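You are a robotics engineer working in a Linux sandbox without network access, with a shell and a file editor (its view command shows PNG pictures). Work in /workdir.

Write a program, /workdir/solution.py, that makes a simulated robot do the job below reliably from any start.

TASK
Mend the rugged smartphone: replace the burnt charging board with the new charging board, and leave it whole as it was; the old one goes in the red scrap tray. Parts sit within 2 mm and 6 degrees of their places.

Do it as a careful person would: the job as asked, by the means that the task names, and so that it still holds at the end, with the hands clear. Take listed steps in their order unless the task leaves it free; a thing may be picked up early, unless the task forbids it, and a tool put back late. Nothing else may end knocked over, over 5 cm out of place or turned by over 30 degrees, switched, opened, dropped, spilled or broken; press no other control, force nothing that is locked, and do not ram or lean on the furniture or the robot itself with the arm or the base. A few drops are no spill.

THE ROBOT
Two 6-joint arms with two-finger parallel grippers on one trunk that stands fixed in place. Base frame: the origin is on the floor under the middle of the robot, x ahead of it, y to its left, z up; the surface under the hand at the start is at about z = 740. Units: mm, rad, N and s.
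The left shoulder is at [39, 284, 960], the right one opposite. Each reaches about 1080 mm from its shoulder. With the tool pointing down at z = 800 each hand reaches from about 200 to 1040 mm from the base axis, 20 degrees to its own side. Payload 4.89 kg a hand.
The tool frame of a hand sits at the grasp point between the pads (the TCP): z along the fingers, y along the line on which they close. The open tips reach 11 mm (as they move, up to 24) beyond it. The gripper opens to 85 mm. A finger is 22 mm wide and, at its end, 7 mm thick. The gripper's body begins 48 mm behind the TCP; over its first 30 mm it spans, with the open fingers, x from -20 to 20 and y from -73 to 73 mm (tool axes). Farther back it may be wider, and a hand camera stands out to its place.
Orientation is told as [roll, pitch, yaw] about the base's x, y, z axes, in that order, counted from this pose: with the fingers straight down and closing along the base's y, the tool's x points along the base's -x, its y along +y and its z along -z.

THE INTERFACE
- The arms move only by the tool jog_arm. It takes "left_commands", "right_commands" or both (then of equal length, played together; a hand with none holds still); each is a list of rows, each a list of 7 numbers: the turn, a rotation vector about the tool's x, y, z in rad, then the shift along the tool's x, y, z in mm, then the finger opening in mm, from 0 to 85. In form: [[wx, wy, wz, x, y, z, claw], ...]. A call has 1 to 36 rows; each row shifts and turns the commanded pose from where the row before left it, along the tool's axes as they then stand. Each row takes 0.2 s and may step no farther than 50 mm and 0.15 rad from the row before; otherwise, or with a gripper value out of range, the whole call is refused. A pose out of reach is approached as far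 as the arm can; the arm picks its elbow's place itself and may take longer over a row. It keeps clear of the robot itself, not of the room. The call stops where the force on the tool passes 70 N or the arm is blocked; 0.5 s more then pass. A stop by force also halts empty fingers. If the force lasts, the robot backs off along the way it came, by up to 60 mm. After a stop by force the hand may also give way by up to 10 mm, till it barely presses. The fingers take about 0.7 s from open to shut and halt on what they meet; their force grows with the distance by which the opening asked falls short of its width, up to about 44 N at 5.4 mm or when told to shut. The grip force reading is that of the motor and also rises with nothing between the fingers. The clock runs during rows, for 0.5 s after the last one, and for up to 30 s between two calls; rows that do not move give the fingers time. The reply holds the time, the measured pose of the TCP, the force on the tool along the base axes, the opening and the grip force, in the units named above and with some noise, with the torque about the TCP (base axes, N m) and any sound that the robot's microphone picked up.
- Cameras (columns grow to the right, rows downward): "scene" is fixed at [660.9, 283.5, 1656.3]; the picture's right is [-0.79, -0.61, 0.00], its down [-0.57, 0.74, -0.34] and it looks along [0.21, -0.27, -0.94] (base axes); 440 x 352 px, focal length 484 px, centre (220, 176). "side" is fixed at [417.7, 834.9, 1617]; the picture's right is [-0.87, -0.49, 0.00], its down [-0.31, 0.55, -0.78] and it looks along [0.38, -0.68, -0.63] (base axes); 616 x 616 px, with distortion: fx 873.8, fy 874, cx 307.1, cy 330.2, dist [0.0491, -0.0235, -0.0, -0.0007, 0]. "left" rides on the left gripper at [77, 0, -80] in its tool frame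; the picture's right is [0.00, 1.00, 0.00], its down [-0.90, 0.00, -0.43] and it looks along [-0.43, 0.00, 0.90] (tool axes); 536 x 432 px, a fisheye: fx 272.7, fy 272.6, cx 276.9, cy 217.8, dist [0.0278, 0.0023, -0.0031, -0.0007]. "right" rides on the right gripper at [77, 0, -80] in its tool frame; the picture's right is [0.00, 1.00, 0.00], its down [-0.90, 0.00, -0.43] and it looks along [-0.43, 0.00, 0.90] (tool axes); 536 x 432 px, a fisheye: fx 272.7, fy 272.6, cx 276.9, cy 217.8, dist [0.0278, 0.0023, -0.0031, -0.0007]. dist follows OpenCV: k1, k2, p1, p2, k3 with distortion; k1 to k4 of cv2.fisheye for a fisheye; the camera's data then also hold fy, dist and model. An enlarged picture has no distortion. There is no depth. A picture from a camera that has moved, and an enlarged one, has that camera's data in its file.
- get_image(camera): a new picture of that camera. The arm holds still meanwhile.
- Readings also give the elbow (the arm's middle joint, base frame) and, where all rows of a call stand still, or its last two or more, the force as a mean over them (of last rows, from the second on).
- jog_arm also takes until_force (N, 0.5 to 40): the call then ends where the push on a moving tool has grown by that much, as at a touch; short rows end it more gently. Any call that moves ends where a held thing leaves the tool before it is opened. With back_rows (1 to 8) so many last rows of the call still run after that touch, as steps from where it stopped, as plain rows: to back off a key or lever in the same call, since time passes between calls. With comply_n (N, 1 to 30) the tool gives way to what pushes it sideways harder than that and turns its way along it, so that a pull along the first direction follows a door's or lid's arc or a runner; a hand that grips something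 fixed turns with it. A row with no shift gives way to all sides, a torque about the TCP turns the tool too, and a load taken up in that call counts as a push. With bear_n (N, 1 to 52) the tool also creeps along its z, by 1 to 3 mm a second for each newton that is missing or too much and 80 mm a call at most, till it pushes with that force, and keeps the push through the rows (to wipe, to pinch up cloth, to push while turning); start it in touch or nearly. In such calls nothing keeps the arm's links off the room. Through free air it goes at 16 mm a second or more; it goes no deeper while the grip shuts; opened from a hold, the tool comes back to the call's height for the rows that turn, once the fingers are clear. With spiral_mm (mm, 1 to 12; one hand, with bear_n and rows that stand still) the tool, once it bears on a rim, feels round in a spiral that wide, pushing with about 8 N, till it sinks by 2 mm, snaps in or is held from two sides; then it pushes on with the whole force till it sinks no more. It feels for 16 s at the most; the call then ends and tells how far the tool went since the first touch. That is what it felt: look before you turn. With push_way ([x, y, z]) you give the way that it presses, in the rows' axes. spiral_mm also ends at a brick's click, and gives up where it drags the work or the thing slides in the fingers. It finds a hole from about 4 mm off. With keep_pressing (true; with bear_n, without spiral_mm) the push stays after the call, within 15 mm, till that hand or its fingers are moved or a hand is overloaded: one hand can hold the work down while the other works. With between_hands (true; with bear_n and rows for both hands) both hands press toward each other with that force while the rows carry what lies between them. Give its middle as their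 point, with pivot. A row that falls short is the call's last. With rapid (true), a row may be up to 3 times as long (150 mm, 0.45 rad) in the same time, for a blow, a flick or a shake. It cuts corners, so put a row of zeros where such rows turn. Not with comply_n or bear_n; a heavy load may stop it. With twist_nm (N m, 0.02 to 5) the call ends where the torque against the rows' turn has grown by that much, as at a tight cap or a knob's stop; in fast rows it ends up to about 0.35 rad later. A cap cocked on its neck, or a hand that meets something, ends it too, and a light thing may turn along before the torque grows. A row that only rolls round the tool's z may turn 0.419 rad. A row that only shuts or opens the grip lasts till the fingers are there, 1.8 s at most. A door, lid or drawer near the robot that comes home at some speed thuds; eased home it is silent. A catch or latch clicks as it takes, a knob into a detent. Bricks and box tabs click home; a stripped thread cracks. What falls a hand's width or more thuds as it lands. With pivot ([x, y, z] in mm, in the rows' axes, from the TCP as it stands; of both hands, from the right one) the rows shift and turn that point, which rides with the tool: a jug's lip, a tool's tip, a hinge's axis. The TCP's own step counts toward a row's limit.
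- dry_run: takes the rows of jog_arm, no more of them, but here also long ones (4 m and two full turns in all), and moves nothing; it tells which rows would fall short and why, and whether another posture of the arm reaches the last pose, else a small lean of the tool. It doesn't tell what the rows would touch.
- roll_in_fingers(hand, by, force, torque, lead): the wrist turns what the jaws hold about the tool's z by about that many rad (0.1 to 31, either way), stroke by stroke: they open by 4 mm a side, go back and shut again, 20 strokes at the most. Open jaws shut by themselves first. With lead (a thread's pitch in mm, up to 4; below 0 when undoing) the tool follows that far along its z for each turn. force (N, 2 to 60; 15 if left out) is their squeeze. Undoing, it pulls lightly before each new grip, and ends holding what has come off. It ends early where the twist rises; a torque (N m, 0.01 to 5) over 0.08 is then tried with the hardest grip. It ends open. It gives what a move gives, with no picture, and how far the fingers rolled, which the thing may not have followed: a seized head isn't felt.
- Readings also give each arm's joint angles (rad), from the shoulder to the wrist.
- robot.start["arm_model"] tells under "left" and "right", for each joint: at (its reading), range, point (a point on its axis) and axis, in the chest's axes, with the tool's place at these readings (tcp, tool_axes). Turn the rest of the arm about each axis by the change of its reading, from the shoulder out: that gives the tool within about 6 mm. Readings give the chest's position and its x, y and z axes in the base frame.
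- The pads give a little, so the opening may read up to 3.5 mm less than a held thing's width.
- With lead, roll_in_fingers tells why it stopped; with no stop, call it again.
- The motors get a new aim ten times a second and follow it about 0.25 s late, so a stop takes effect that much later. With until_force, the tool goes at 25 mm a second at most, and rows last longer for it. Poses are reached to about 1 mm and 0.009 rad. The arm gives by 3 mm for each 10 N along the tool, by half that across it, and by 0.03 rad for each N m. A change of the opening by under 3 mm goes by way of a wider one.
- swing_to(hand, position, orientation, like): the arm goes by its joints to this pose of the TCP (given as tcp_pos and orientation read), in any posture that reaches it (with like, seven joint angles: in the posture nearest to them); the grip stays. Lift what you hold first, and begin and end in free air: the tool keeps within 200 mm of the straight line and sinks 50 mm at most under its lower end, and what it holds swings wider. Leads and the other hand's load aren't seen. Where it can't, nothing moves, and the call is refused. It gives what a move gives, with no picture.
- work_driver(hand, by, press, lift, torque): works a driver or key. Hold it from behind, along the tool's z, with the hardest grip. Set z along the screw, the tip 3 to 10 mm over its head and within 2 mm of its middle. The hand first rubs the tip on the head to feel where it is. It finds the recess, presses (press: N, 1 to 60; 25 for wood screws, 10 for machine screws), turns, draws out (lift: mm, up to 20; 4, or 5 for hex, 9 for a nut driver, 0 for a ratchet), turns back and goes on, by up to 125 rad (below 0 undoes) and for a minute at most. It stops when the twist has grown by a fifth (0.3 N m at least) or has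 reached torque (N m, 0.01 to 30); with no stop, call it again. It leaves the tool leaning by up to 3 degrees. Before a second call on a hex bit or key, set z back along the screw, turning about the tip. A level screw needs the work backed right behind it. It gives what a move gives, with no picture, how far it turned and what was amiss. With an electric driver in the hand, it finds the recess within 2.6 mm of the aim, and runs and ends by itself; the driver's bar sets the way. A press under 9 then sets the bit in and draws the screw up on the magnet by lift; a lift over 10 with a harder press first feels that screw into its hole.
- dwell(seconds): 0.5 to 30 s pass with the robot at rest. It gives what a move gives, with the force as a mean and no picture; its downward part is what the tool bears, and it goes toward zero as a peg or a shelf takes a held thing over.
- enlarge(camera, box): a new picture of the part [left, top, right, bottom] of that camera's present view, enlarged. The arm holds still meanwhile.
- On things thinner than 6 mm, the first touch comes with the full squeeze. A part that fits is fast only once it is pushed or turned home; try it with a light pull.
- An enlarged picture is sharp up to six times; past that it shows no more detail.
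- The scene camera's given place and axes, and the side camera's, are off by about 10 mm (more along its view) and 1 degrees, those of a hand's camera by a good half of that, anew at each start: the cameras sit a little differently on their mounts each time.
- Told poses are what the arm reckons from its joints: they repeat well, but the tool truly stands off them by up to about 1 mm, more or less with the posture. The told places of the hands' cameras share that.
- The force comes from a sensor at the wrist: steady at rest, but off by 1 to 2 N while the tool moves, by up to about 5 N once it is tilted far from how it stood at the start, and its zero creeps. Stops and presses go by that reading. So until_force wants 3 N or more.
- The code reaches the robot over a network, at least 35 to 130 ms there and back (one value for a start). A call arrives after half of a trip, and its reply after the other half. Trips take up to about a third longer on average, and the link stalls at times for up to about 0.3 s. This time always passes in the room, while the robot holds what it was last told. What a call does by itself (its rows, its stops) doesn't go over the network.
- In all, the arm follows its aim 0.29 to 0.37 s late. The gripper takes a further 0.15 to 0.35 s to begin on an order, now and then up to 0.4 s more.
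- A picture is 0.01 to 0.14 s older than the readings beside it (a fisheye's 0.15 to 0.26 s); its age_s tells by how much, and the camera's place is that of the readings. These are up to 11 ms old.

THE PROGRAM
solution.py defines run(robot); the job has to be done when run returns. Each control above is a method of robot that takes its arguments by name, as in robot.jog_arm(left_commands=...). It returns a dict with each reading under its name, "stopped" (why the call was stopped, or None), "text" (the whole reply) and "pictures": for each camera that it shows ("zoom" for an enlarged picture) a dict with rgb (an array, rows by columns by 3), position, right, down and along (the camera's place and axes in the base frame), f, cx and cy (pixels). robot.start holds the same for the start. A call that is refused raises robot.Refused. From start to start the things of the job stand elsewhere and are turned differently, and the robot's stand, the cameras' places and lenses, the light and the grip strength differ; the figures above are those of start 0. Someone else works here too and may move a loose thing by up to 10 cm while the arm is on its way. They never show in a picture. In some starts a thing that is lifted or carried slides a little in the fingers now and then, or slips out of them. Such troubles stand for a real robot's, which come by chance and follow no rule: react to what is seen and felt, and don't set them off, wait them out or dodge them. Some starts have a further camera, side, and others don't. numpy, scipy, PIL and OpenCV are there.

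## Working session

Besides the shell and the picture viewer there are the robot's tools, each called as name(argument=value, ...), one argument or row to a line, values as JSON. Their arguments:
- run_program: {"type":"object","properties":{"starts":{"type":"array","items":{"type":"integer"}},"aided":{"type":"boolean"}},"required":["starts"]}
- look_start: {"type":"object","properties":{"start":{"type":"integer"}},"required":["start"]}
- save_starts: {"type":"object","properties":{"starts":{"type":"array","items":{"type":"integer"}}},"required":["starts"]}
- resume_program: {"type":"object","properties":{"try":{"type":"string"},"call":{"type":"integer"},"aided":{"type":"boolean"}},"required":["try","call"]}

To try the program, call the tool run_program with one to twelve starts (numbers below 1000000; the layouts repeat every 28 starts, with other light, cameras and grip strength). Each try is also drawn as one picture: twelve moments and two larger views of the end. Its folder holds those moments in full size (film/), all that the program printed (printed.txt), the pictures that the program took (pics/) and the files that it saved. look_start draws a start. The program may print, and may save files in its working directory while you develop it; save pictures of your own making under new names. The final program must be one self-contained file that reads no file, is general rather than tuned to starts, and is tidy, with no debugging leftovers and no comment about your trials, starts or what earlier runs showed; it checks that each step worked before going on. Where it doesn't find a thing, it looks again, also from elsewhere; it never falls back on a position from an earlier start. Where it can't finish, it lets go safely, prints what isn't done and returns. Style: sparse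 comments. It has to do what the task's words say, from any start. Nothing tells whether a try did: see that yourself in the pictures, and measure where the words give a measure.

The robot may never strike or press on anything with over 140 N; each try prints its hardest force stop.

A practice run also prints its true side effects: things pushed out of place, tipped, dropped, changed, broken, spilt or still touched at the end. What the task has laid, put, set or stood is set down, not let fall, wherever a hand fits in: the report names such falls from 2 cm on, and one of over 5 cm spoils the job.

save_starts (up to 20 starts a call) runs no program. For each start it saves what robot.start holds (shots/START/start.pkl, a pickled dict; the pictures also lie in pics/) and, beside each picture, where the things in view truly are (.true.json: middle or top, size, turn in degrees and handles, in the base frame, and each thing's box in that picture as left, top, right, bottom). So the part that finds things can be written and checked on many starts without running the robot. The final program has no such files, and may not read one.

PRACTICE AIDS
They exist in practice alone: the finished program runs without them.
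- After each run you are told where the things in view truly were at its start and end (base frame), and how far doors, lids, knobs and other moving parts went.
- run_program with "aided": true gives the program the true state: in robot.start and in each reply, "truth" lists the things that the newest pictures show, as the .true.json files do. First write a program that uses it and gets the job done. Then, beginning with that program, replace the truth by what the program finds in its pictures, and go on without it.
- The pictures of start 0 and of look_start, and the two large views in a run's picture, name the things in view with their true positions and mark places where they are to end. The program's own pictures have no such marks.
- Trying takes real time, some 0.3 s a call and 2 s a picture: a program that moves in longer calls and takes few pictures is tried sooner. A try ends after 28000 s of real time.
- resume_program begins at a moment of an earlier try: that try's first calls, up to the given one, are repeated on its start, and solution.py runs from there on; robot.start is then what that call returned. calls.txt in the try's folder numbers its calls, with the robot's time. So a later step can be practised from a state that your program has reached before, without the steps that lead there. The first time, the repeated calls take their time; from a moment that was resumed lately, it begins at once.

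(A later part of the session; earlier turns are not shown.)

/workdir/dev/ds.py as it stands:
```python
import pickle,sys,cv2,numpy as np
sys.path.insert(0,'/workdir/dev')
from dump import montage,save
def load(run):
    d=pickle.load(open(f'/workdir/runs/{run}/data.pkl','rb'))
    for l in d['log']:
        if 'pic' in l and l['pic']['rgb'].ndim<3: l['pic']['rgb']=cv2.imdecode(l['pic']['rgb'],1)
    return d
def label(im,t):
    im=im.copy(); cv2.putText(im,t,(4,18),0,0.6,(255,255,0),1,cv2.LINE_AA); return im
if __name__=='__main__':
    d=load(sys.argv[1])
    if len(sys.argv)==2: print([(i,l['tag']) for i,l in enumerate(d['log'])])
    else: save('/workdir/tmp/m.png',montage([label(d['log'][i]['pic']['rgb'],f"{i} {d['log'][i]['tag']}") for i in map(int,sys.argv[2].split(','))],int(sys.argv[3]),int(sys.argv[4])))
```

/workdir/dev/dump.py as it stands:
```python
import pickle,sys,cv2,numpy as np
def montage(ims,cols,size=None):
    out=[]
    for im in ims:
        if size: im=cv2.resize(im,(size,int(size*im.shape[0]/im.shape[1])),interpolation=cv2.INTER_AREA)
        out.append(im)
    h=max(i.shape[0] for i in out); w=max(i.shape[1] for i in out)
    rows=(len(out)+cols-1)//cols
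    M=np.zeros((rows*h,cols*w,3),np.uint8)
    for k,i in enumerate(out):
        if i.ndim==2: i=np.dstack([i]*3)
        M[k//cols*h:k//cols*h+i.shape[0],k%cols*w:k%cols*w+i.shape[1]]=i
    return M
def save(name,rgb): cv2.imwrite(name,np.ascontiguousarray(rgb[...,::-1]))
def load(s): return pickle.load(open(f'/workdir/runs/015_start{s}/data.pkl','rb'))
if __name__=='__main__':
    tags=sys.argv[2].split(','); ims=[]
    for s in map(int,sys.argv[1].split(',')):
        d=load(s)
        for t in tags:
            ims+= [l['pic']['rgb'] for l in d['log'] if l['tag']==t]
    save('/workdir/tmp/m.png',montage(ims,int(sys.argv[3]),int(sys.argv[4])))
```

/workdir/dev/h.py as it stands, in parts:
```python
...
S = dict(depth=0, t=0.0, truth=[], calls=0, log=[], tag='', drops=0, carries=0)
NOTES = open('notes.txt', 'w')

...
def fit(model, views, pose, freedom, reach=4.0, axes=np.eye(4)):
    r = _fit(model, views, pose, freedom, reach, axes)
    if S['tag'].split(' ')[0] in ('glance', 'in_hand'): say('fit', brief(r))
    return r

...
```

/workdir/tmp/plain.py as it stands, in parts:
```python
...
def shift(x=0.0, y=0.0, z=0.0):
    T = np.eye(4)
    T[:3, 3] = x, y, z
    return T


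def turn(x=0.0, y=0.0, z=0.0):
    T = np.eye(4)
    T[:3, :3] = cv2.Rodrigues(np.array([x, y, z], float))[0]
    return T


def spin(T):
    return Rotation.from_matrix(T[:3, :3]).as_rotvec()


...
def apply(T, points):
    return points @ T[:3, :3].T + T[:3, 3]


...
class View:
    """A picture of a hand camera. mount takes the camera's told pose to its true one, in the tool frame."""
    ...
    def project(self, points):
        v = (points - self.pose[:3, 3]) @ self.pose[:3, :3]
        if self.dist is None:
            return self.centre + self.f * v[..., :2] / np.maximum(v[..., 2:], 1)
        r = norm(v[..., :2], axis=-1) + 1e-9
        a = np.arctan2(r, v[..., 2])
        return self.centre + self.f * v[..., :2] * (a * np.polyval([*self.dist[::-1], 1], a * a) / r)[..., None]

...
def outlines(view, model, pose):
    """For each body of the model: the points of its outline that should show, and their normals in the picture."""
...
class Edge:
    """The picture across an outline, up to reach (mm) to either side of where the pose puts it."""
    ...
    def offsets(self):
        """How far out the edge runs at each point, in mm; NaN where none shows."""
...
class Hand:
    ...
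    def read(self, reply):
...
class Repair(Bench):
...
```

```bash
cd /workdir; cut -c1-220 runs/023_start0/notes.txt | head -230
```

```text
   3    5.1  > gauge [784.0 96.0 740.0|0 0 0]
  13   30.8    . the force on the tool changed by as much as was asked; the c  [786.9, 99.2, 803.3] [0.0, 0.1, 0.8] 0.0
  14   31.8  < gauge  True table 740.1 mount [-1.66  0.96 -4.75] [-0.24 -0.1  -0.13] [787.0 99.4 740.1|0 0 -0] err [-0.0, -0.6, 0.0] true [787.0, 100.0, 763.0] yaw 0.0 tilt 0 (mine -0 0) 
  18   39.2  > examine pin block [820.6 -89.8 740.1|0 0 0]
  20   47.2    < identify pin block F([821.9 -90.5 739.5|0 0 -0] sh0.89 sc71)  err [-0.1, -0.5, -0.5] true [822.0, -90.0, 745.0] yaw 0.0 tilt 0 (mine -0 0) 
  20   47.2  < examine  True [821.9 -90.5 739.5|0 0 -0] err [-0.1, -0.5, -0.5] true [822.0, -90.0, 745.0] yaw 0.0 tilt 0 (mine -0 0) 
  20   47.2  > examine scrap tray [911.0 -72.6 740.1|0 0 -86]
  22   49.9    < identify scrap tray F([910.9 -70.4 739.8|0 0 90] sh0.68 sc27)  err [-1.1, -0.4, 0.0] true [912.0, -70.0, 744.0] yaw 0.0 tilt None (mine 90 0) 
  22   49.9  < examine  True [910.9 -70.4 739.8|0 0 90] err [-1.1, -0.4, 0.0] true [912.0, -70.0, 744.0] yaw 0.0 tilt None (mine 90 0) 
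  22   49.9  > examine cover rest [743.0 343.4 740.1|0 0 0]
  24   54.1    < identify cover rest F([747.4 344.6 739.3|0 0 -0] sh1.00 sc65)  err [0.4, -0.4, -0.2] true [747.0, 345.0, 745.0] yaw 0.0 tilt 0 (mine -0 0) 
  24   54.1  < examine  True [747.4 344.6 739.3|0 0 -0] err [0.4, -0.4, -0.2] true [747.0, 345.0, 745.0] yaw 0.0 tilt 0 (mine -0 0) 
  24   54.1  > examine new charging board [734.5 -25.0 751.1|0 0 31]
  30   70.7    < identify new charging board F([735.5 -24.9 750.1|0 1 35] sh0.83 sc56)  err [-0.5, 0.1, -0.4] true [736.0, -25.0, 753.0] yaw 35.0 tilt 0 (mine 35 1) cpu 2.2
  30   70.7  < examine  True [735.5 -24.9 750.1|0 1 35] err [-0.5, 0.1, -0.4] true [736.0, -25.0, 753.0] yaw 35.0 tilt 0 (mine 35 1) cpu 2.9
  30   70.7  > bring corner guard 1 P(pin block)
  32   78.0      fit F([847.0 76.3 772.1|-0 -0 0] sh1.00 sc27)
  32   78.0    < glance corner guard 1 True [847.0 76.3 772.1|-0 -0 0] err [0.0, -0.7, -0.4] true [847.0, 77.0, 774.0] yaw 0.0 tilt 0 (mine 0 0) 
  32   78.0    < plan corner guard 1 (G([0.0 0.0 25.5|0 0 0] w15 1.00) P(pin block) [0.0 0.0 0.0|0 0 0])  
  32   78.0    > pick corner guard 1 G([0.0 0.0 25.5|0 0 0] w15 1.00)
  38   88.8      . None ['heard: pop'] [846.9, 76.5, 803.1] [0.5, 0.0, -0.2] 14.7
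  38   88.8    < pick  G([-0.4 0.0 24.8|0 0 0] w15 1.00)  
  38   88.8    > deliver corner guard 1 G([-0.4 0.0 24.8|0 0 0] w15 1.00) P(pin block) [0.0 0.0 0.0|0 0 0]
  40   91.8        fit F([821.7 -90.8 739.4|0 0 -0] sh0.85 sc72)
  40   91.8      < glance pin block True [821.7 -90.8 739.4|0 0 -0] err [-0.3, -0.8, -0.6] true [822.0, -90.0, 745.0] yaw 0.0 tilt 0 (mine -0 0) 
  41   91.8        fit F([822.1 -30.5 793.1|-0 1 -0] sh0.78 sc13)
  41   91.8        fit F([823.1 -30.5 792.1|-0 -2 -0] sh0.84 sc16)
  41   91.8      < in_hand corner guard 1 G([-1.1 0.1 25.6|-0 -1 0] w15 1.00) moved [0.3 -0.1 -0.8|0 1 -0] err [0.1, -0.5, -1.4] true [822.0, -30.0, 796.0] yaw 0.0 tilt 0 (mine -0 1) 
  47  101.6      . the force on the tool changed by as much as was asked; the c  [820.6, -30.5, 774.6] [0.1, 0.0, 1.0] 14.7
  49  105.0    < deliver    
  51  107.2      fit F([821.6 -30.7 749.4|-0 0 0] sh1.00 sc26)
  51  107.2    < glance corner guard 1 True [821.6 -30.7 749.4|-0 0 0] err [-0.4, -0.7, -0.1] true [822.0, -30.0, 751.0] yaw 0.0 tilt 0 (mine 0 0) 
  51  107.2  < bring    
  51  107.2  > bring corner guard 2 P(pin block)
  53  110.1      fit F([846.9 122.4 772.1|-0 0 -0] sh1.00 sc29)
  53  110.1    < glance corner guard 2 True [846.9 122.4 772.1|-0 0 -0] err [-0.1, -0.6, -0.4] true [847.0, 123.0, 774.0] yaw 0.0 tilt 0 (mine -0 0) 
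  53  110.1    < plan corner guard 2 (G([0.0 0.0 25.5|0 0 0] w15 1.00) P(pin block) [0.0 0.0 0.0|0 0 0])  
  53  110.1    > pick corner guard 2 G([0.0 0.0 25.5|0 0 0] w15 1.00)
  59  120.2      . None ['heard: pop'] [846.9, 122.4, 803.3] [0.7, 0.4, -0.6] 14.7
  59  120.2    < pick  G([0.2 0.0 25.5|0 -0 0] w15 1.00)  
  59  120.2    > deliver corner guard 2 G([0.2 0.0 25.5|0 -0 0] w15 1.00) P(pin block) [0.0 0.0 0.0|0 0 0]
  61  124.0        fit F([821.8 -90.6 739.5|0 0 -0] sh0.80 sc66)
  61  124.0      < glance pin block True [821.8 -90.6 739.5|0 0 -0] err [-0.2, -0.6, -0.5] true [822.0, -90.0, 745.0] yaw 0.0 tilt 0 (mine -0 0) 
  62  124.0        fit F([821.8 -71.0 794.7|0 1 0] sh0.80 sc13)
  62  124.0        fit F([822.8 -70.9 793.5|0 -2 0] sh0.82 sc13)
  62  124.0      < in_hand corner guard 2 G([-0.5 0.4 25.5|-0 -1 -0] w15 1.00) moved [0.2 -0.4 0.0|0 1 0] err [-0.2, -1.0, -0.8] true [822.0, -70.0, 797.0] yaw 0.0 tilt 0 (mine 0 1) 
  67  132.5      . the force on the tool changed by as much as was asked; the c  [821.4, -69.9, 775.2] [0.6, 0.2, 1.1] 14.7
  69  135.6    < deliver    
  71  137.8      fit F([822.2 -70.3 749.5|-0 0 0] sh1.00 sc27)
  71  137.8    < glance corner guard 2 True [822.2 -70.3 749.5|-0 0 0] err [0.2, -0.3, -0.0] true [822.0, -70.0, 751.0] yaw 0.0 tilt 0 (mine 0 0) 
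  71  137.8  < bring    
  71  137.8  > bring corner guard 3 P(pin block)
  73  140.7      fit F([726.5 76.3 772.1|-0 0 -0] sh1.00 sc29)
  73  140.7    < glance corner guard 3 True [726.5 76.3 772.1|-0 0 -0] err [-0.5, -0.7, -0.4] true [727.0, 77.0, 774.0] yaw 0.0 tilt 0 (mine -0 0) 
  73  140.7    < plan corner guard 3 (G([-1.1 0.0 26.4|0 -6 0] w15 1.00) P(pin block) [0.0 0.0 0.0|0 0 0])  
  73  140.7    > pick corner guard 3 G([-1.1 0.0 26.4|0 -6 0] w15 1.00)
  78  149.7      . None ['heard: pop'] [725.2, 76.0, 804.4] [0.4, 0.4, 0.1] 14.7
  78  149.7    < pick  G([-0.6 0.0 26.6|0 -6 0] w15 1.00)  
  78  149.7    > deliver corner guard 3 G([-0.6 0.0 26.6|0 -6 0] w15 1.00) P(pin block) [0.0 0.0 0.0|0 0 0]
  80  153.9        fit F([821.7 -90.7 739.3|0 0 -0] sh0.75 sc61)
  80  153.9      < glance pin block True [821.7 -90.7 739.3|0 0 -0] err [-0.3, -0.7, -0.7] true [822.0, -90.0, 745.0] yaw 0.0 tilt 0 (mine -0 0) 
  81  153.9        fit F([821.1 -111.5 794.0|0 2 -0] sh0.80 sc14)
  81  153.9        fit F([822.3 -111.6 792.8|0 -1 -0] sh0.82 sc15)
  81  153.9      < in_hand corner guard 3 G([-1.6 0.1 26.5|-0 -8 0] w15 1.00) moved [0.2 -0.1 0.1|0 2 -0] err [-0.9, -0.5, -0.5] true [822.0, -111.0, 796.0] yaw 0.0 tilt 0 (mine -0 2) 
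  87  163.5      . the force on the tool changed by as much as was asked; the c  [819.8, -110.7, 776.4] [0.2, 0.7, 1.3] 14.7
  89  166.4    < deliver    
  91  168.6      fit F([821.8 -110.8 749.3|-0 -0 0] sh1.00 sc27)
  91  168.6    < glance corner guard 3 True [821.8 -110.8 749.3|-0 -0 0] err [-0.2, -0.8, -0.2] true [822.0, -110.0, 751.0] yaw 0.0 tilt 0 (mine 0 0) 
  91  168.6  < bring    
  91  168.6  > bring corner guard 4 P(pin block)
  93  171.9      fit F([726.9 122.8 772.1|-0 0 0] sh1.00 sc29)
  93  171.9    < glance corner guard 4 True [726.9 122.8 772.1|-0 0 0] err [-0.1, -0.2, -0.4] true [727.0, 123.0, 774.0] yaw 0.0 tilt 0 (mine 0 0) 
  93  171.9    < plan corner guard 4 (G([-2.2 0.0 27.0|0 -12 0] w15 1.00) P(pin block) [0.0 0.0 0.0|0 0 0])  
  93  171.9    > pick corner guard 4 G([-2.2 0.0 27.0|0 -12 0] w15 1.00)
  99  182.2      . None ['heard: pop'] [724.3, 122.7, 805.1] [0.6, 1.0, 0.1] 14.7
  99  182.2    < pick  G([-2.4 0.0 26.3|0 -12 0] w15 1.00)  
  99  182.2    > deliver corner guard 4 G([-2.4 0.0 26.3|0 -12 0] w15 1.00) P(pin block) [0.0 0.0 0.0|0 0 0]
 101  187.2        fit F([822.3 -90.3 739.2|0 0 -0] sh0.68 sc52)
 101  187.2      < glance pin block True [822.3 -90.3 739.2|0 0 -0] err [0.3, -0.3, -0.8] true [822.0, -90.0, 745.0] yaw 0.0 tilt 0 (mine -0 0) 
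 102  187.2        fit F([821.9 -150.5 793.4|0 0 -0] sh0.91 sc20)
 102  187.2        fit F([823.9 -150.7 791.7|0 -3 -0] sh0.93 sc18)
 102  187.2      < in_hand corner guard 4 G([-2.9 -0.3 26.4|0 -13 0] w15 1.00) moved [0.2 0.2 -0.1|-0 1 -0] err [-0.1, 0.4, -0.1] true [822.0, -151.0, 795.0] yaw -1.0 tilt 1 (mine -0 0) 
 108  196.8      . the force on the tool changed by as much as was asked; the c  [818.7, -151.0, 776.5] [0.5, 0.1, 1.4] 14.7
 110  199.6    < deliver    
 112  201.9      fit F([822.0 -151.3 749.2|-0 -0 -0] sh1.00 sc27)
 112  201.9    < glance corner guard 4 True [822.0 -151.3 749.2|-0 -0 -0] err [-0.0, -0.3, -0.3] true [822.0, -151.0, 751.0] yaw -1.0 tilt 0 (mine -0 0) 
 112  201.9  < bring    
 112  201.9  > bring back cover P(cover rest)
 114  205.1      fit F([786.8 99.3 769.1|0 0 -0] sh0.89 sc57)
 114  205.1    < glance back cover True [786.8 99.3 769.1|0 0 -0] err [-0.2, -0.7, 0.1] true [787.0, 100.0, 774.0] yaw 0.0 tilt 0 (mine -0 0) 
 114  205.1    < plan back cover (G([0.0 0.0 26.9|0 0 0] w36 1.00) P(cover rest) [0.0 0.0 0.0|0 0 0])  
 114  205.1    > pick back cover G([0.0 0.0 26.9|0 0 0] w36 1.00)
 118  214.0    < pick  G([0.1 0.0 26.6|0 0 0] w36 1.00)  
 118  214.0    > deliver back cover G([0.1 0.0 26.6|0 0 0] w36 1.00) P(cover rest) [0.0 0.0 0.0|0 0 0]
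 120  218.6        fit F([747.3 344.7 739.2|0 0 -0] sh0.63 sc25)
 120  218.6      < glance cover rest True [747.3 344.7 739.2|0 0 -0] err [0.3, -0.3, -0.3] true [747.0, 345.0, 745.0] yaw 0.0 tilt 0 (mine -0 0) 
 121  218.6        fit F([746.6 344.2 786.6|0 0 -0] sh0.81 sc43)
 121  218.6        fit F([746.6 344.1 786.5|0 0 -0] sh0.80 sc43)
 121  218.6      < in_hand back cover G([-0.2 0.4 26.8|-0 0 0] w36 1.00) moved [0.3 -0.4 -0.2|0 -0 -0] err [-0.4, 0.1, -0.4] true [747.0, 344.0, 792.0] yaw 0.0 tilt 0 (mine -0 0) 
 126  226.7      . the force on the tool changed by as much as was asked; the c  [746.6, 345.5, 777.5] [0.2, 0.5, 1.1] 35.9
 128  229.8    < deliver    
 130  232.0      fit F([746.9 345.4 750.3|0 -0 -0] sh0.92 sc71)
 130  232.0    < glance back cover True [746.9 345.4 750.3|0 -0 -0] err [-0.1, -0.6, -0.7] true [747.0, 346.0, 756.0] yaw 0.0 tilt 0 (mine -0 0) 
 130  232.0  < bring    
 132  235.8  < free_spots link cable ([827.0 220.4 0.0|0 0 0] [776.0 217.4 0.0|0 0 0] [725.0 217.4 0.0|0 0 0])  
 132  235.8  > bring link cable P(mat)
 134  238.7      fit F([779.8 94.7 765.1|0 -0 -0] sh0.98 sc75)
 134  238.7    < glance link cable True [779.8 94.7 765.1|0 -0 -0] err [-0.2, -0.3, 0.1] true [780.0, 95.0, 767.0] yaw 0.0 tilt 0 (mine -0 0) 
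 134  238.7    < plan link cable (G([0.0 0.0 24.6|0 0 0] w10 1.00) P(mat) [827.0 220.4 0.0|0 0 0])  
 134  238.7    > pick link cable G([0.0 0.0 24.6|0 0 0] w10 1.00)
 141  251.2      . None ['heard: pop'] [780.2, 94.6, 795.1] [0.1, 0.1, -0.1] 10.1
 141  251.2    < pick  G([0.3 0.0 24.4|0 0 0] w10 1.00)  
 141  251.2    > deliver link cable G([0.3 0.0 24.4|0 0 0] w10 1.00) P(mat) [827.0 220.4 0.0|0 0 0]
 143  254.6        fit F([826.2 220.1 778.8|-0 -0 -0] sh0.78 sc43)
 143  254.6        fit F([826.0 220.1 779.1|-0 0 -0] sh0.78 sc43)
 143  254.6      < in_hand link cable G([0.5 0.3 24.3|0 -0 0] w10 1.00) moved [-0.2 -0.3 0.1|-0 0 -0] err [-0.8, 0.1, 0.8] true [827.0, 220.0, 780.0] yaw 0.0 tilt 1 (mine -0 0) 
 145  258.8      . the force on the tool changed by as much as was asked; the c  [827.5, 220.5, 764.9] [0.3, 0.5, 1.0] 10.1
 147  262.1    < deliver    
 149  264.4      fit F([827.1 220.1 740.1|0 0 -0] sh1.00 sc79)
 149  264.4    < glance link cable True [827.1 220.1 740.1|0 0 -0] err [0.1, -0.9, 0.1] true [827.0, 221.0, 742.0] yaw 0.0 tilt 0 (mine -0 0) 
 149  264.4  < bring    
 151  268.0  < free_spots loudspeaker ([749.0 199.4 0.0|0 0 0] [776.0 7.4 0.0|0 0 0] [698.0 199.4 0.0|0 0 0])  
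 151  268.0  > bring loudspeaker P(mat)
 153  270.9      fit F([733.1 99.5 764.1|0 0 -1] sh0.78 sc32)
 153  270.9    < glance loudspeaker True [733.1 99.5 764.1|0 0 -1] err [-0.9, -0.5, 0.6] true [734.0, 100.0, 766.0] yaw 0.0 tilt 0 (mine -1 0) 
 153  270.9    < plan loudspeaker (G([10.7 0.0 24.8|0 0 0] w26 1.00) P(mat) [749.0 199.4 0.0|0 0 0])  
 153  270.9    > pick loudspeaker G([10.7 0.0 24.8|0 0 0] w26 1.00)
 158  280.3      . None ['heard: pop'] [743.5, 99.4, 794.8] [0.1, 0.2, -0.1] 26.0
 158  280.3    < pick  G([10.9 0.0 24.8|0 -0 0] w26 1.00)  
 158  280.3    > deliver loudspeaker G([10.9 0.0 24.8|0 -0 0] w26 1.00) P(mat) [749.0 199.4 0.0|0 0 0]
 160  283.3        fit F([749.2 200.1 778.5|0 1 0] sh0.91 sc49)
 160  283.3        fit F([749.5 200.1 778.1|0 1 0] sh0.91 sc50)
 160  283.3      < in_hand loudspeaker G([10.2 0.1 25.6|0 -1 -0] w26 1.00) moved [0.3 -0.2 -0.6|-0 1 0] err [0.3, 0.1, -1.0] true [749.0, 200.0, 782.0] yaw 0.0 tilt 0 (mine 0 1) 
 163  288.8      . the force on the tool changed by as much as was asked; the c  [759.5, 199.4, 765.6] [0.3, 0.8, 1.3] 26.0
 165  291.7    < deliver    
 167  293.9      fit F([749.5 199.2 740.1|-0 0 0] sh1.00 sc59)
 167  293.9    < glance loudspeaker True [749.5 199.2 740.1|-0 0 0] err [0.5, -0.8, -0.4] true [749.0, 200.0, 743.0] yaw 0.0 tilt 0 (mine 0 0) 
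 167  293.9  < bring    
 167  293.9  > bring burnt charging board P(scrap tray)
 169  297.0      fit F([737.6 99.4 760.1|0 -0 -1] sh0.79 sc33)
 169  297.0    < glance burnt charging board True [737.6 99.4 760.1|0 -0 -1] err [-0.4, -0.6, 0.6] true [738.0, 100.0, 762.0] yaw 0.0 tilt 0 (mine -1 0) 
 169  297.0    < plan burnt charging board (G([1.5 0.0 26.0|0 -17 0] w26 1.00) P(scrap tray) [0.0 0.0 1.1|-4 -4 -90])  
 169  297.0    > pick burnt charging board G([1.5 0.0 26.0|0 -17 0] w26 1.00)
 176  309.1    < pick  G([1.8 0.0 26.6|0 -17 0] w26 1.00)  
 176  309.1    > deliver burnt charging board G([1.8 0.0 26.6|0 -17 0] w26 1.00) P(scrap tray) [0.0 0.0 1.1|-4 -4 -90]
 178  313.7        fit F([909.2 -70.8 739.1|0 0 90] sh0.42 sc3)
 178  313.7      < glance scrap tray True [909.2 -70.8 739.1|0 0 90] !!err [-2.8, -0.8, 0.0] true [912.0, -70.0, 744.0] yaw 0.0 tilt None (mine 90 0) 
 179  313.7        fit F([910.5 -71.6 779.8|-0 -5 0] sh0.78 sc31)
 179  313.7        fit F([912.5 -71.4 778.4|-0 -6 0] sh0.86 sc37)
 179  313.7      < in_hand burnt charging board G([-0.1 0.3 28.5|-0 -17 -0] w26 1.00) moved [2.2 -0.3 -1.9|-0 -1 0] !!err [2.2, -0.4, -1.1] true [910.0, -71.0, 782.0] yaw 1.0 tilt 6 (mine 0 6) 
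 183  320.8      . the force on the tool changed by as much as was asked; the c  [906.0, -70.2, 771.7] [0.7, 0.8, 1.7] 26.0
 185  323.7    < deliver    
 187  326.1      fit F([906.2 -70.1 744.1|-0 -6 0] sh0.79 sc26)
 187  326.1    < glance burnt charging board False [909.2 -70.8 744.2|-0 -6 -0] !!err [2.0, -0.8, 0.7] true [907.0, -70.0, 746.0] yaw 0.0 tilt 0 (mine -0 6) 
 187  326.1    > examine burnt charging board [909.2 -70.8 744.2|-0 -6 -0]
 193  340.1      < identify burnt charging board F([906.5 -70.3 743.7|0 -0 -0] sh0.93 sc136)  err [-0.5, -0.4, 0.2] true [907.0, -70.0, 746.0] yaw 0.0 tilt 0 (mine -0 0) cpu 2.4
 193  340.1    < examine  True [906.5 -70.3 743.7|0 -0 -0] err [-0.5, -0.4, 0.2] true [907.0, -70.0, 746.0] yaw 0.0 tilt 0 (mine -0 0) cpu 3.0
 193  340.1  < bring    cpu 3.9
 193  340.1  > bring new charging board P(phone)
 195  346.6      fit F([735.6 -24.9 750.2|0 1 35] sh0.86 sc38)
 195  346.6    < glance new charging board True [735.6 -24.9 750.2|0 1 35] err [-0.4, 0.1, -0.3] true [736.0, -25.0, 753.0] yaw 35.0 tilt 0 (mine 35 1) 
 195  346.6    < plan new charging board (G([1.5 0.0 26.0|0 -17 0] w26 1.00) P(phone) [0.0 0.0 0.0|0 0 0])  
 195  346.6    > pick new charging board G([1.5 0.0 26.0|0 -17 0] w26 1.00)
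 200  356.2    < pick  G([1.0 0.0 26.4|0 -17 0] w26 1.00)  
 200  356.2    > deliver new charging board G([1.0 0.0 26.4|0 -17 0] w26 1.00) P(phone) [0.0 0.0 0.0|0 0 0]
 202  359.9        fit F([736.3 98.5 780.3|0 -0 -0] sh0.53 sc12)
 202  359.9        fit F([739.2 98.3 777.8|0 -2 -0] sh0.73 sc15)
 202  359.9      < in_hand new charging board G([0.9 0.1 25.6|-0 -17 0] w26 1.00) moved [0.2 -0.1 0.7|0 -0 -0] err [0.3, -0.5, -0.2] true [736.0, 99.0, 783.0] yaw -1.0 tilt 1 (mine -0 0) 
 209  369.7      . the force on the tool changed by as much as was asked; the c  [738.7, 99.4, 786.4] [0.7, 1.0, 0.8] 26.0
 211  372.8    < deliver    
 213  375.0      fit F([737.5 99.4 760.1|0 -0 -1] sh0.83 sc33)
 213  375.0    < glance new charging board True [737.5 99.4 760.1|0 -0 -1] err [-0.5, -0.6, 0.6] true [738.0, 100.0, 762.0] yaw -1.0 tilt 0 (mine -1 0) 
 213  375.0    > examine new charging board [737.5 99.4 760.1|0 -0 -1]
 219  389.1      < identify new charging board F([737.7 99.2 760.5|-0 7 -1] sh0.78 sc63)  err [0.0, -0.8, 0.9] true [738.0, 100.0, 762.0] yaw -1.0 tilt 0 (mine -1 7) cpu 1.9
 219  389.1    < examine  True [737.7 99.2 760.5|-0 7 -1] err [0.0, -0.8, 0.9] true [738.0, 100.0, 762.0] yaw -1.0 tilt 0 (mine -1 7) cpu 2.6
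 219  389.1    > press new charging board
 221  400.6      . the force on the tool changed by as much as was asked; the c  [742.2, 98.9, 789.1] [0.6, 0.9, 1.8] 0.0
 222  402.0    < press    
 222  402.0    > examine new charging board [737.7 99.2 760.5|-0 7 -1]
 228  415.1      < identify new charging board F([737.6 99.2 760.1|0 7 -1] sh0.79 sc65)  err [-0.0, -0.8, 0.6] true [738.0, 100.0, 762.0] yaw -1.0 tilt 0 (mine -1 7) cpu 1.9
 228  415.1    < examine  True [737.6 99.2 760.1|0 7 -1] err [-0.0, -0.8, 0.6] true [738.0, 100.0, 762.0] yaw -1.0 tilt 0 (mine -1 7) cpu 2.6
 228  415.1    < plan new charging board (G([1.5 0.0 26.0|0 -17 0] w26 1.00) P(phone) [0.0 0.0 0.0|0 0 0])  
 228  415.1    > pick new charging board G([1.5 0.0 26.0|0 -17 0] w26 1.00)
 233  429.0    < pick  G([1.0 0.0 26.9|0 -17 0] w26 1.00)  
 233  429.0    > deliver new charging board G([1.0 0.0 26.9|0 -17 0] w26 1.00) P(phone) [0.0 0.0 0.0|0 0 0]
 235  431.2        fit F([737.8 99.2 780.0|-0 -6 -0] sh0.64 sc12)
 235  431.2        fit F([738.3 99.3 779.5|-0 -7 -0] sh0.62 sc14)
 235  431.2      < in_hand new charging board G([3.6 -0.1 26.6|0 -11 -1] w26 1.00) moved [0.0 0.0 0.1|-0 -6 1] err [0.5, -0.7, -0.5] true [737.0, 100.0, 783.0] yaw 0.0 tilt 7 (mine -0 6) 
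 238  436.3      . the force on the tool changed by as much as was asked; the c  [741.4, 99.7, 787.1] [0.4, 0.5, 1.2] 26.0
 240  439.2    < deliver    
 242  441.4      fit F([737.5 99.7 760.1|0 -0 -1] sh0.73 sc27)
 242  441.4    < glance new charging board True [737.5 99.7 760.1|0 -0 -1] err [-0.5, -0.3, 0.6] true [738.0, 100.0, 762.0] yaw -1.0 tilt 0 (mine -1 0) 
 242  441.4    > examine new charging board [737.5 99.7 760.1|0 -0 -1]
 248  455.6      < identify new charging board F([737.5 99.8 760.9|-0 9 -1] sh0.75 sc58)  err [-0.1, -0.2, 1.3] true [738.0, 100.0, 762.0] yaw -1.0 tilt 0 (mine -1 9) cpu 1.8
 248  455.6    < examine  True [737.5 99.8 760.9|-0 9 -1] err [-0.1, -0.2, 1.3] true [738.0, 100.0, 762.0] yaw -1.0 tilt 0 (mine -1 9) cpu 2.5
 250  463.2      < free_spots new charging board ([696.5 202.8 0.0|0 0 0] [672.5 4.8 0.0|0 0 0] [774.5 7.8 0.0|0 0 0])  
 250  463.2    < plan new charging board (G([0.8 0.0 26.7|0 -27 0] w26 0.29) P(mat) [696.5 202.8 0.0|0 0 0])  
 250  463.2    > pick new charging board G([0.8 0.0 26.7|0 -27 0] w26 0.29)
 254  472.4    < pick  G([1.1 0.0 27.7|0 -27 0] w26 0.29)  
 254  472.4    > deliver new charging board G([1.1 0.0 27.7|0 -27 0] w26 0.29) P(mat) [696.5 202.8 0.0|0 0 0]
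 256  475.4        fit F([696.6 202.1 779.5|0 -7 1] sh0.73 sc17)
 256  475.4        fit F([697.3 202.0 779.1|-0 -8 1] sh0.72 sc23)
 256  475.4      < in_hand new charging board G([4.0 0.1 28.1|-0 -19 -1] w26 0.29) moved [1.0 -0.2 -0.7|-0 -8 1] err [-0.0, 0.0, -0.5] true [697.0, 202.0, 782.0] yaw 1.0 tilt 9 (mine 1 8) 
 259  481.1      . the force on the tool changed by as much as was asked; the c  [700.6, 202.7, 767.9] [-0.3, 0.8, 1.8] 26.0
 261  484.0    < deliver    
 263  486.2      fit F([695.6 202.6 740.0|-0 -0 0] sh0.85 sc34)
 263  486.2    < glance new charging board True [695.6 202.6 740.0|-0 -0 0] err [-0.4, -0.4, 0.5] true [696.0, 203.0, 742.0] yaw 0.0 tilt 0 (mine 0 0) 
 263  486.2    < plan new charging board (G([1.5 0.0 26.0|0 -17 0] w26 1.00) P(phone) [0.0 0.0 0.0|0 0 0])  
 263  486.2    > pick new charging board G([1.5 0.0 26.0|0 -17 0] w26 1.00)
 265  491.0      . the force on the tool changed by as much as was asked; the c  [697.1, 202.9, 765.8] [0.2, 0.9, 1.4] 32.3
 267  494.1    < pick  G([1.5 0.0 26.3|0 -17 0] w26 1.00)  
 267  494.1    > deliver new charging board G([1.5 0.0 26.3|0 -17 0] w26 1.00) P(phone) [0.0 0.0 0.0|0 0 0]
 269  497.3        fit F([737.4 98.6 779.8|0 0 -1] sh0.53 sc10)
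 269  497.3        fit F([740.2 98.4 777.4|0 -2 -1] sh0.68 sc12)
 269  497.3      < in_hand new charging board G([1.1 0.1 25.7|-0 -17 0] w26 1.00) moved [0.3 -0.0 0.5|0 0 -0] err [-0.5, -0.4, 1.3] true [738.0, 99.0, 781.0] yaw -1.0 tilt 0 (mine -1 0) 
 274  504.7      . the force on the tool changed by as much as was asked; the c  [738.5, 99.9, 786.4] [0.5, 0.7, 2.1] 26.0
 276  507.8    < deliver    
 278  510.1      fit F([737.5 99.6 760.1|0 0 -1] sh0.77 sc27)
 278  510.1    < glance new charging board True [737.5 99.6 760.1|0 0 -1] err [-0.5, -0.4, 0.6] true [738.0, 100.0, 762.0] yaw -1.0 tilt 0 (mine -1 0) 
 278  510.1    > examine new charging board [737.5 99.6 760.1|0 0 -1]
 284  524.3      < identify new charging board F([737.5 99.6 760.4|-0 8 -1] sh0.76 sc69)  err [-0.1, -0.4, 0.9] true [738.0, 100.0, 762.0] yaw -1.0 tilt 0 (mine -1 8) cpu 1.8
 284  524.3    < examine  True [737.5 99.6 760.4|-0 8 -1] err [-0.1, -0.4, 0.9] true [738.0, 100.0, 762.0] yaw -1.0 tilt 0 (mine -1 8) cpu 2.5
 284  524.3    > press new charging board
 286  535.3      . the force on the tool changed by as much as was asked; the c  [742.1, 100.1, 789.0] [0.7, 0.8, 1.8] 0.0
 287  536.7    < press    
 287  536.7    > examine new charging board [737.5 99.6 760.4|-0 8 -1]
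 293  549.8      < identify new charging board F([737.6 99.4 760.0|-0 8 -1] sh0.78 sc68)  err [-0.0, -0.5, 0.5] true [738.0, 100.0, 762.0] yaw -1.0 tilt 0 (mine -1 8) cpu 1.7
 293  549.8    < examine  True [737.6 99.4 760.0|-0 8 -1] err [-0.0, -0.5, 0.5] true [738.0, 100.0, 762.0] yaw -1.0 tilt 0 (mine -1 8) cpu 2.4
 293  549.8    < plan new charging board (G([1.5 0.0 26.0|0 -17 0] w26 1.00) P(phone) [0.0 0.0 0.0|0 0 0])  
 293  549.8    > pick new charging board G([1.5 0.0 26.0|0 -17 0] w26 1.00)
```

View /workdir/runs/023_start0/film.png

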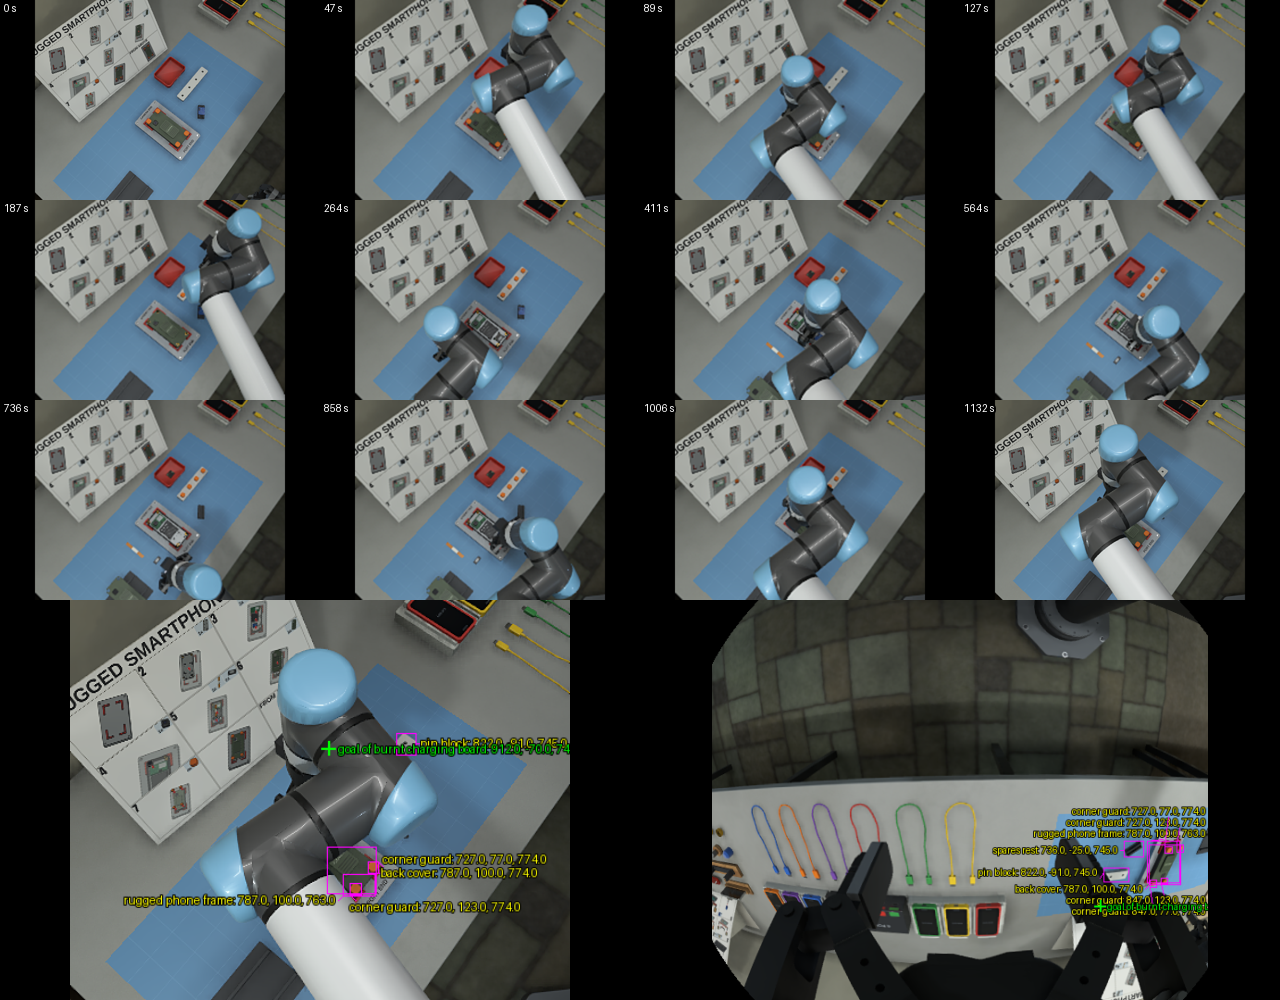

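```bash
cd /workdir; ls -l --time-style=full-iso runs/023_start0 solution.py| cut -c20-; grep -n "bring" runs/023_start0/notes.txt | tail -22; awk '/> bring loudspeaker P\(phone/,0' runs/023_start0/notes.txt | cut -c1-200 | grep -v "fit F\|plan\|> pick\|> deliver\|< deliver\|< pick" | head -90
```

```text
agent 58575 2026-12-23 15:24:47.103918276 +0000 solution.py



agent    11837 1970-01-01 00:00:00.000000000 +0000 calls.txt
agent 41816526 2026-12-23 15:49:13.227971862 +0000 data.pkl
agent     4096 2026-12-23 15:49:58.623973521 +0000 film
agent  1320454 1970-01-01 00:00:00.000000000 +0000 film.png
agent    42314 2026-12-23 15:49:11.767971808 +0000 notes.txt
agent    12288 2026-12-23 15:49:11.737883058 +0000 pics
agent      132 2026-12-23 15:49:13.207971861 +0000 printed.txt
agent    58575 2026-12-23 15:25:50.116109011 +0000 solution.py
106: 132  235.8  > bring link cable P(mat)
121: 149  264.4  < bring    
123: 151  268.0  > bring loudspeaker P(mat)
138: 167  293.9  < bring    
139: 167  293.9  > bring burnt charging board P(scrap tray)
158: 193  340.1  < bring    cpu 3.9
159: 193  340.1  > bring new charging board P(phone)
335: 455  895.4  < bring    cpu 39.5
336: 455  895.4  > bring loudspeaker P(phone)
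350: 478  934.3  < bring    
351: 478  934.3  > bring link cable P(phone)
365: 495  961.8  < bring    
366: 495  961.8  > bring back cover P(phone)
383: 519 1006.3  < bring    cpu 1.8
384: 519 1006.3  > bring corner guard 4 P(phone)
402: 540 1043.8  < bring    
403: 540 1043.8  > bring corner guard 3 P(phone)
417: 556 1070.8  < bring    
418: 556 1070.8  > bring corner guard 2 P(phone)
432: 574 1099.9  < bring    
433: 574 1099.9  > bring corner guard 1 P(phone)
447: 594 1130.0  < bring    
 455  895.4  > bring loudspeaker P(phone)
 457  902.2    < glance loudspeaker True [749.4 199.1 740.1|-0 0 0] err [0.4, -0.9, -0.4] true [749.0, 200.0, 743.0] yaw 0.0 tilt 0 (mine 0 0) 
 467  918.5      < in_hand loudspeaker G([10.1 -0.1 25.8|-0 -1 0] w26 1.00) moved [0.1 0.1 -0.7|0 1 -0] err [-0.2, -0.4, -0.5] true [733.0, 100.0, 781.0] yaw -1.0 tilt 0 (mine -1 0) 
 474  928.7      . the force on the tool changed by as much as was asked; the c ['heard: snap'] [743.6, 99.3, 788.8] [1.0, 0.8, -1.1] 26.0
 478  934.3    < glance loudspeaker True [733.4 99.6 764.1|0 0 -1] err [-0.6, -0.4, 0.6] true [734.0, 100.0, 766.0] yaw -1.0 tilt 0 (mine -1 0) 
 478  934.3  < bring    
 478  934.3  > bring link cable P(phone)
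 480  937.1    < glance link cable True [827.2 220.3 740.1|0 0 -0] err [0.2, -0.7, 0.1] true [827.0, 221.0, 742.0] yaw 0.0 tilt 0 (mine -0 0) 
 488  951.4      < in_hand link cable G([-0.2 0.4 24.1|-0 -0 0] w10 1.00) moved [-0.4 -0.4 0.4|0 0 -0] err [-0.5, -0.6, 0.2] true [780.0, 95.0, 781.0] yaw 0.0 tilt 0 (mine -0 0) 
 491  956.5      . the force on the tool changed by as much as was asked; the c ['heard: snap'] [779.6, 94.8, 789.6] [0.6, -0.4, 0.0] 10.1
 495  961.8    < glance link cable True [779.5 94.5 765.1|0 -0 -0] err [-0.5, -0.5, 0.1] true [780.0, 95.0, 767.0] yaw 0.0 tilt 0 (mine -0 0) 
 495  961.8  < bring    
 495  961.8  > bring back cover P(phone)
 497  965.0    < glance back cover True [746.7 345.3 750.3|0 -0 -0] err [-0.3, -0.7, -0.7] true [747.0, 346.0, 756.0] yaw 0.0 tilt 0 (mine -0 0) 
 504  979.7      < in_hand back cover G([-0.6 0.4 27.2|-0 -0 -0] w36 1.00) moved [0.2 -0.3 0.2|0 0 0] err [-0.4, -0.0, -0.2] true [788.0, 98.0, 785.0] yaw 0.0 tilt 0 (mine -0 0) 
 509  987.4      . the force on the tool changed by as much as was asked; the c  [786.6, 99.4, 796.0] [0.3, 0.3, 1.0] 35.9
 513  992.5    < glance back cover True [787.0 99.5 769.1|0 0 -0] err [0.0, -0.5, 0.1] true [787.0, 100.0, 774.0] yaw 0.0 tilt 0 (mine -0 0) 
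 513  992.5    > examine back cover [787.0 99.5 769.1|0 0 -0]
 519 1006.3      < identify back cover F([787.0 99.2 769.2|-0 0 -0] sh0.92 sc174)  err [0.0, -0.8, 0.2] true [787.0, 100.0, 774.0] yaw 0.0 tilt 0 (mine -0 0) 
 519 1006.3    < examine  True [787.0 99.2 769.2|-0 0 -0] err [0.0, -0.8, 0.2] true [787.0, 100.0, 774.0] yaw 0.0 tilt 0 (mine -0 0) cpu 1.6
 519 1006.3  < bring    cpu 1.8
 519 1006.3  > bring corner guard 4 P(phone)
 521 1012.2    < glance corner guard 4 True [821.9 -151.2 749.2|-0 -0 -1] err [-0.1, -0.2, -0.3] true [822.0, -151.0, 751.0] yaw -1.0 tilt 0 (mine -1 0) 
 527 1025.8      < in_hand corner guard 4 G([-2.2 -0.0 27.2|0 -13 0] w15 1.00) moved [0.1 0.0 0.0|-0 0 -0] err [0.8, -0.6, -0.7] true [725.0, 123.0, 795.0] yaw 0.0 tilt 0 (mine 0 1) 
 532 1032.9      . the force on the tool changed by as much as was asked; the c  [724.7, 122.7, 802.3] [1.6, 1.1, -0.7] 14.7
 534 1034.9      < in_hand corner guard 4 G([-2.0 0.1 27.3|0 -12 0] w15 1.00) moved [0.0 -0.1 -0.0|0 -0 -0] err [0.8, -0.4, -1.0] true [726.0, 123.0, 787.0] yaw 0.0 tilt 0 (mine 0 0) 
 536 1038.7      . the force on the tool changed by as much as was asked; the c ['heard: snap'] [725.2, 122.9, 798.9] [1.4, 1.5, -1.0] 14.7
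 540 1043.8    < glance corner guard 4 True [726.9 122.9 772.1|-0 0 0] err [-0.1, -0.1, -0.4] true [727.0, 123.0, 774.0] yaw 0.0 tilt 0 (mine 0 0) 
 540 1043.8  < bring    
 540 1043.8  > bring corner guard 3 P(phone)
 542 1047.0    < glance corner guard 3 True [822.0 -111.0 749.3|-0 0 0] err [0.0, 0.0, -0.2] true [822.0, -111.0, 751.0] yaw 0.0 tilt 0 (mine 0 0) 
 548 1059.3      < in_hand corner guard 3 G([-1.0 0.3 27.0|-0 -6 0] w15 1.00) moved [-0.0 -0.3 -0.3|0 0 -0] err [0.7, 0.0, -0.6] true [726.0, 76.0, 796.0] yaw 0.0 tilt 0 (mine -0 0) 
 552 1065.6      . the force on the tool changed by as much as was asked; the c ['heard: snap'] [726.1, 76.5, 798.7] [2.3, 1.2, -1.5] 14.7
 556 1070.8    < glance corner guard 3 True [726.8 76.3 772.1|-0 0 -0] err [-0.2, -0.7, -0.4] true [727.0, 77.0, 774.0] yaw 0.0 tilt 0 (mine -0 0) 
 556 1070.8  < bring    
 556 1070.8  > bring corner guard 2 P(phone)
 558 1073.6    < glance corner guard 2 True [822.1 -70.4 749.5|-0 0 0] err [0.1, -0.4, -0.0] true [822.0, -70.0, 751.0] yaw 0.0 tilt 0 (mine 0 0) 
 565 1086.5      < in_hand corner guard 2 G([-0.6 0.1 25.1|0 -1 0] w15 1.00) moved [0.1 -0.1 0.4|-0 1 -0] err [0.3, -0.2, -0.0] true [847.0, 123.0, 797.0] yaw 0.0 tilt 0 (mine -0 0) 
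 570 1094.2      . the force on the tool changed by as much as was asked; the c ['heard: snap'] [846.5, 122.8, 797.4] [0.9, 0.9, -0.6] 14.7
 574 1099.9    < glance corner guard 2 True [847.1 122.9 772.1|-0 0 -0] err [0.1, -0.1, -0.4] true [847.0, 123.0, 774.0] yaw 0.0 tilt 0 (mine -0 0) 
 574 1099.9  < bring    
 574 1099.9  > bring corner guard 1 P(phone)
 576 1102.7    < glance corner guard 1 True [821.6 -30.9 749.4|-0 0 0] err [-0.4, 0.1, -0.1] true [822.0, -31.0, 751.0] yaw 0.0 tilt 0 (mine 0 0) 
 586 1118.5      < in_hand corner guard 1 G([-0.4 0.3 25.5|-0 -0 0] w15 1.00) moved [0.1 -0.3 -0.4|0 -0 -0] err [0.6, -0.2, -0.7] true [846.0, 76.0, 797.0] yaw 0.0 tilt 0 (mine 0 0) 
 590 1124.8      . the force on the tool changed by as much as was asked; the c ['heard: snap'] [846.9, 76.5, 797.1] [1.7, 0.9, -0.3] 14.7
 594 1130.0    < glance corner guard 1 True [847.1 76.2 772.1|-0 0 0] err [0.1, -0.8, -0.4] true [847.0, 77.0, 774.0] yaw 0.0 tilt 0 (mine 0 0) 
 594 1130.0  < bring    
```

```bash
cd /workdir; ls -l --time-style=full-iso runs/023_start0/pics | grep png | awk '{print $7,$9}' | sed -n '1~8p' | cut -c1-8,19-; ls runs/023_start0/pics | wc -l; for r in 020_start1 020_start2 020_start10 022_start7; do ls -l --time-style=full-iso runs/$r/pics | grep png | awk '{print $7,$9}' | sed -n '1p;$p'; done; nproc; uptime
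```

```text
00:00:00 000_left.png
00:00:00 014_zoom.png
00:00:00 039_zoom.png
00:00:00 090_zoom.png
00:00:00 137_zoom.png
00:00:00 179_zoom.png
00:00:00 220_zoom.png
00:00:00 253_zoom.png
00:00:00 285_zoom.png
00:00:00 324_zoom.png
00:00:00 354_zoom.png
00:00:00 383_zoom.png
00:00:00 417_zoom.png
00:00:00 450_zoom.png
00:00:00 493_zoom.png
00:00:00 533_zoom.png
00:00:00 574_zoom.png
00:00:00 614_zoom.png
284
00:00:00.000000000 000_left.png
00:00:00.000000000 325_left.png
00:00:00.000000000 000_left.png
00:00:00.000000000 419_left.png
00:00:00.000000000 000_left.png
00:00:00.000000000 418_left.png
00:00:00.000000000 219_zoom.png
00:00:00.000000000 332_zoom.png
2
 15:50:38 up  6:04,  0 users,  load average: 0.02, 0.03, 0.00
```

```bash
cd /workdir; sed -i 's|print(f"{S\[.calls.\]:4d} {S\[.t.\]:6.1f} "|print(f"{S['"'calls'"']:4d} {S['"'t'"']:6.1f} {time.time() - T0:4.0f} "|; s|^NOTES = open|T0 = time.time()\nNOTES = open|' dev/h.py; grep -n "T0" dev/h.py; cat > dev/u.py <<'EOF'
import sys,pickle; sys.path.insert(0,'/workdir/dev')
from ds import *
exec(''.join(open(f'/workdir/dev/{f}.py').read() for f in ('p0','p1','p2','p3')))
np.set_printoptions(precision=2,suppress=True,linewidth=200)
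def V(l): return View(l['pic'],l['T'],l['opening'],l['mount'])
def at(d,*calls): return [V(l) for l in d['log'] if int(l['tag'].split()[0]) in calls]
def draw(view,model,pose,k=2,reach=0.8,gain=1.5):
    im=cv2.resize(np.clip(view.rgb*gain,0,255).astype(np.uint8),None,fx=k,fy=k,interpolation=cv2.INTER_CUBIC)
    if pose is None: return im
    for b in model:
        uv=view.project(apply(pose,b.points)); h=cv2.convexHull(uv.astype(np.float32))[:,0]
        cv2.polylines(im,[np.round(((h+.5)*k-.5)*16).astype(np.int32)],True,(0,255,255),1,cv2.LINE_AA,4)
    for line in outlines(view,model,pose):
        e=Edge(view,pose,*line,reach); o=e.offsets()
        for q in (e.uv+e.n/(e.n**2).sum(1)[:,None]*o[:,None])[np.isfinite(o)]: cv2.circle(im,tuple(np.round(((q+.5)*k-.5)*16).astype(int)),24,(255,0,255),-1,cv2.LINE_AA,4)
    return im
def crop(view,model,pose,size,px=420,plain=False,**kw):
    c=view.project(pose[:3,3]); sc=view.f[0]/((pose[:3,3]-view.pose[:3,3])@view.pose[:3,2]); k=px/(size*sc)
    im=draw(view,model,None if plain else pose,k,**kw); im=np.pad(im,((px,px),(px,px),(0,0))); u,v=(c*k+px/2).astype(int)
    return im[v:v+px,u:u+px]
def show(ims,n): 
    ims=list(ims)
    while len(ims)%n: ims.append(0*ims[0])
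    save('/workdir/tmp/m.png',np.vstack([np.hstack(ims[i:i+n]) for i in range(0,len(ims),n)]))
def br(v): return '[%.1f %.1f %.1f|%.1f %.1f %.1f]' % (*v[:3, 3], *np.degrees(spin(v)))
def job(k=0):
    class R: start=pickle.load(open(f'/workdir/shots/{k}/start.pkl','rb'))
    return Repair(R)
EOF
cat > tmp/x.py <<'EOF'
exec(open('/workdir/dev/u.py').read())
d=load('023_start0'); j=job()
vs=at(d,215,217,219); P=shift(737.5,99.4,760.1)@turn(z=-0.012)
f=fit(j.board.model,vs,P,(2,2,2,.15,.15,.15),3); print(br(f.pose),f.share,f.score)
f2=fit(j.board.model,vs,P,(2,2,.1,.001,.001,.15),3); print(br(f2.pose),f2.share,f2.score)
show([crop(v,j.board.model,P,40,plain=True,gain=2) for v in vs]+[crop(v,j.board.model,f2.pose,40,gain=2) for v in vs],3)
EOF
python3 tmp/x.py
```

```text
11:T0 = time.time()
16:    print(f"{S['calls']:4d} {S['t']:6.1f} {time.time() - T0:4.0f} " + '  ' * S['depth'], *a, file=NOTES, flush=True)
[737.8 99.2 760.1|-0.3 5.2 -1.2] 0.7765151515151515 65.98687155825667
[737.9 99.2 759.9|-0.0 0.0 -1.2] 0.8106060606060606 70.63858567364802
```

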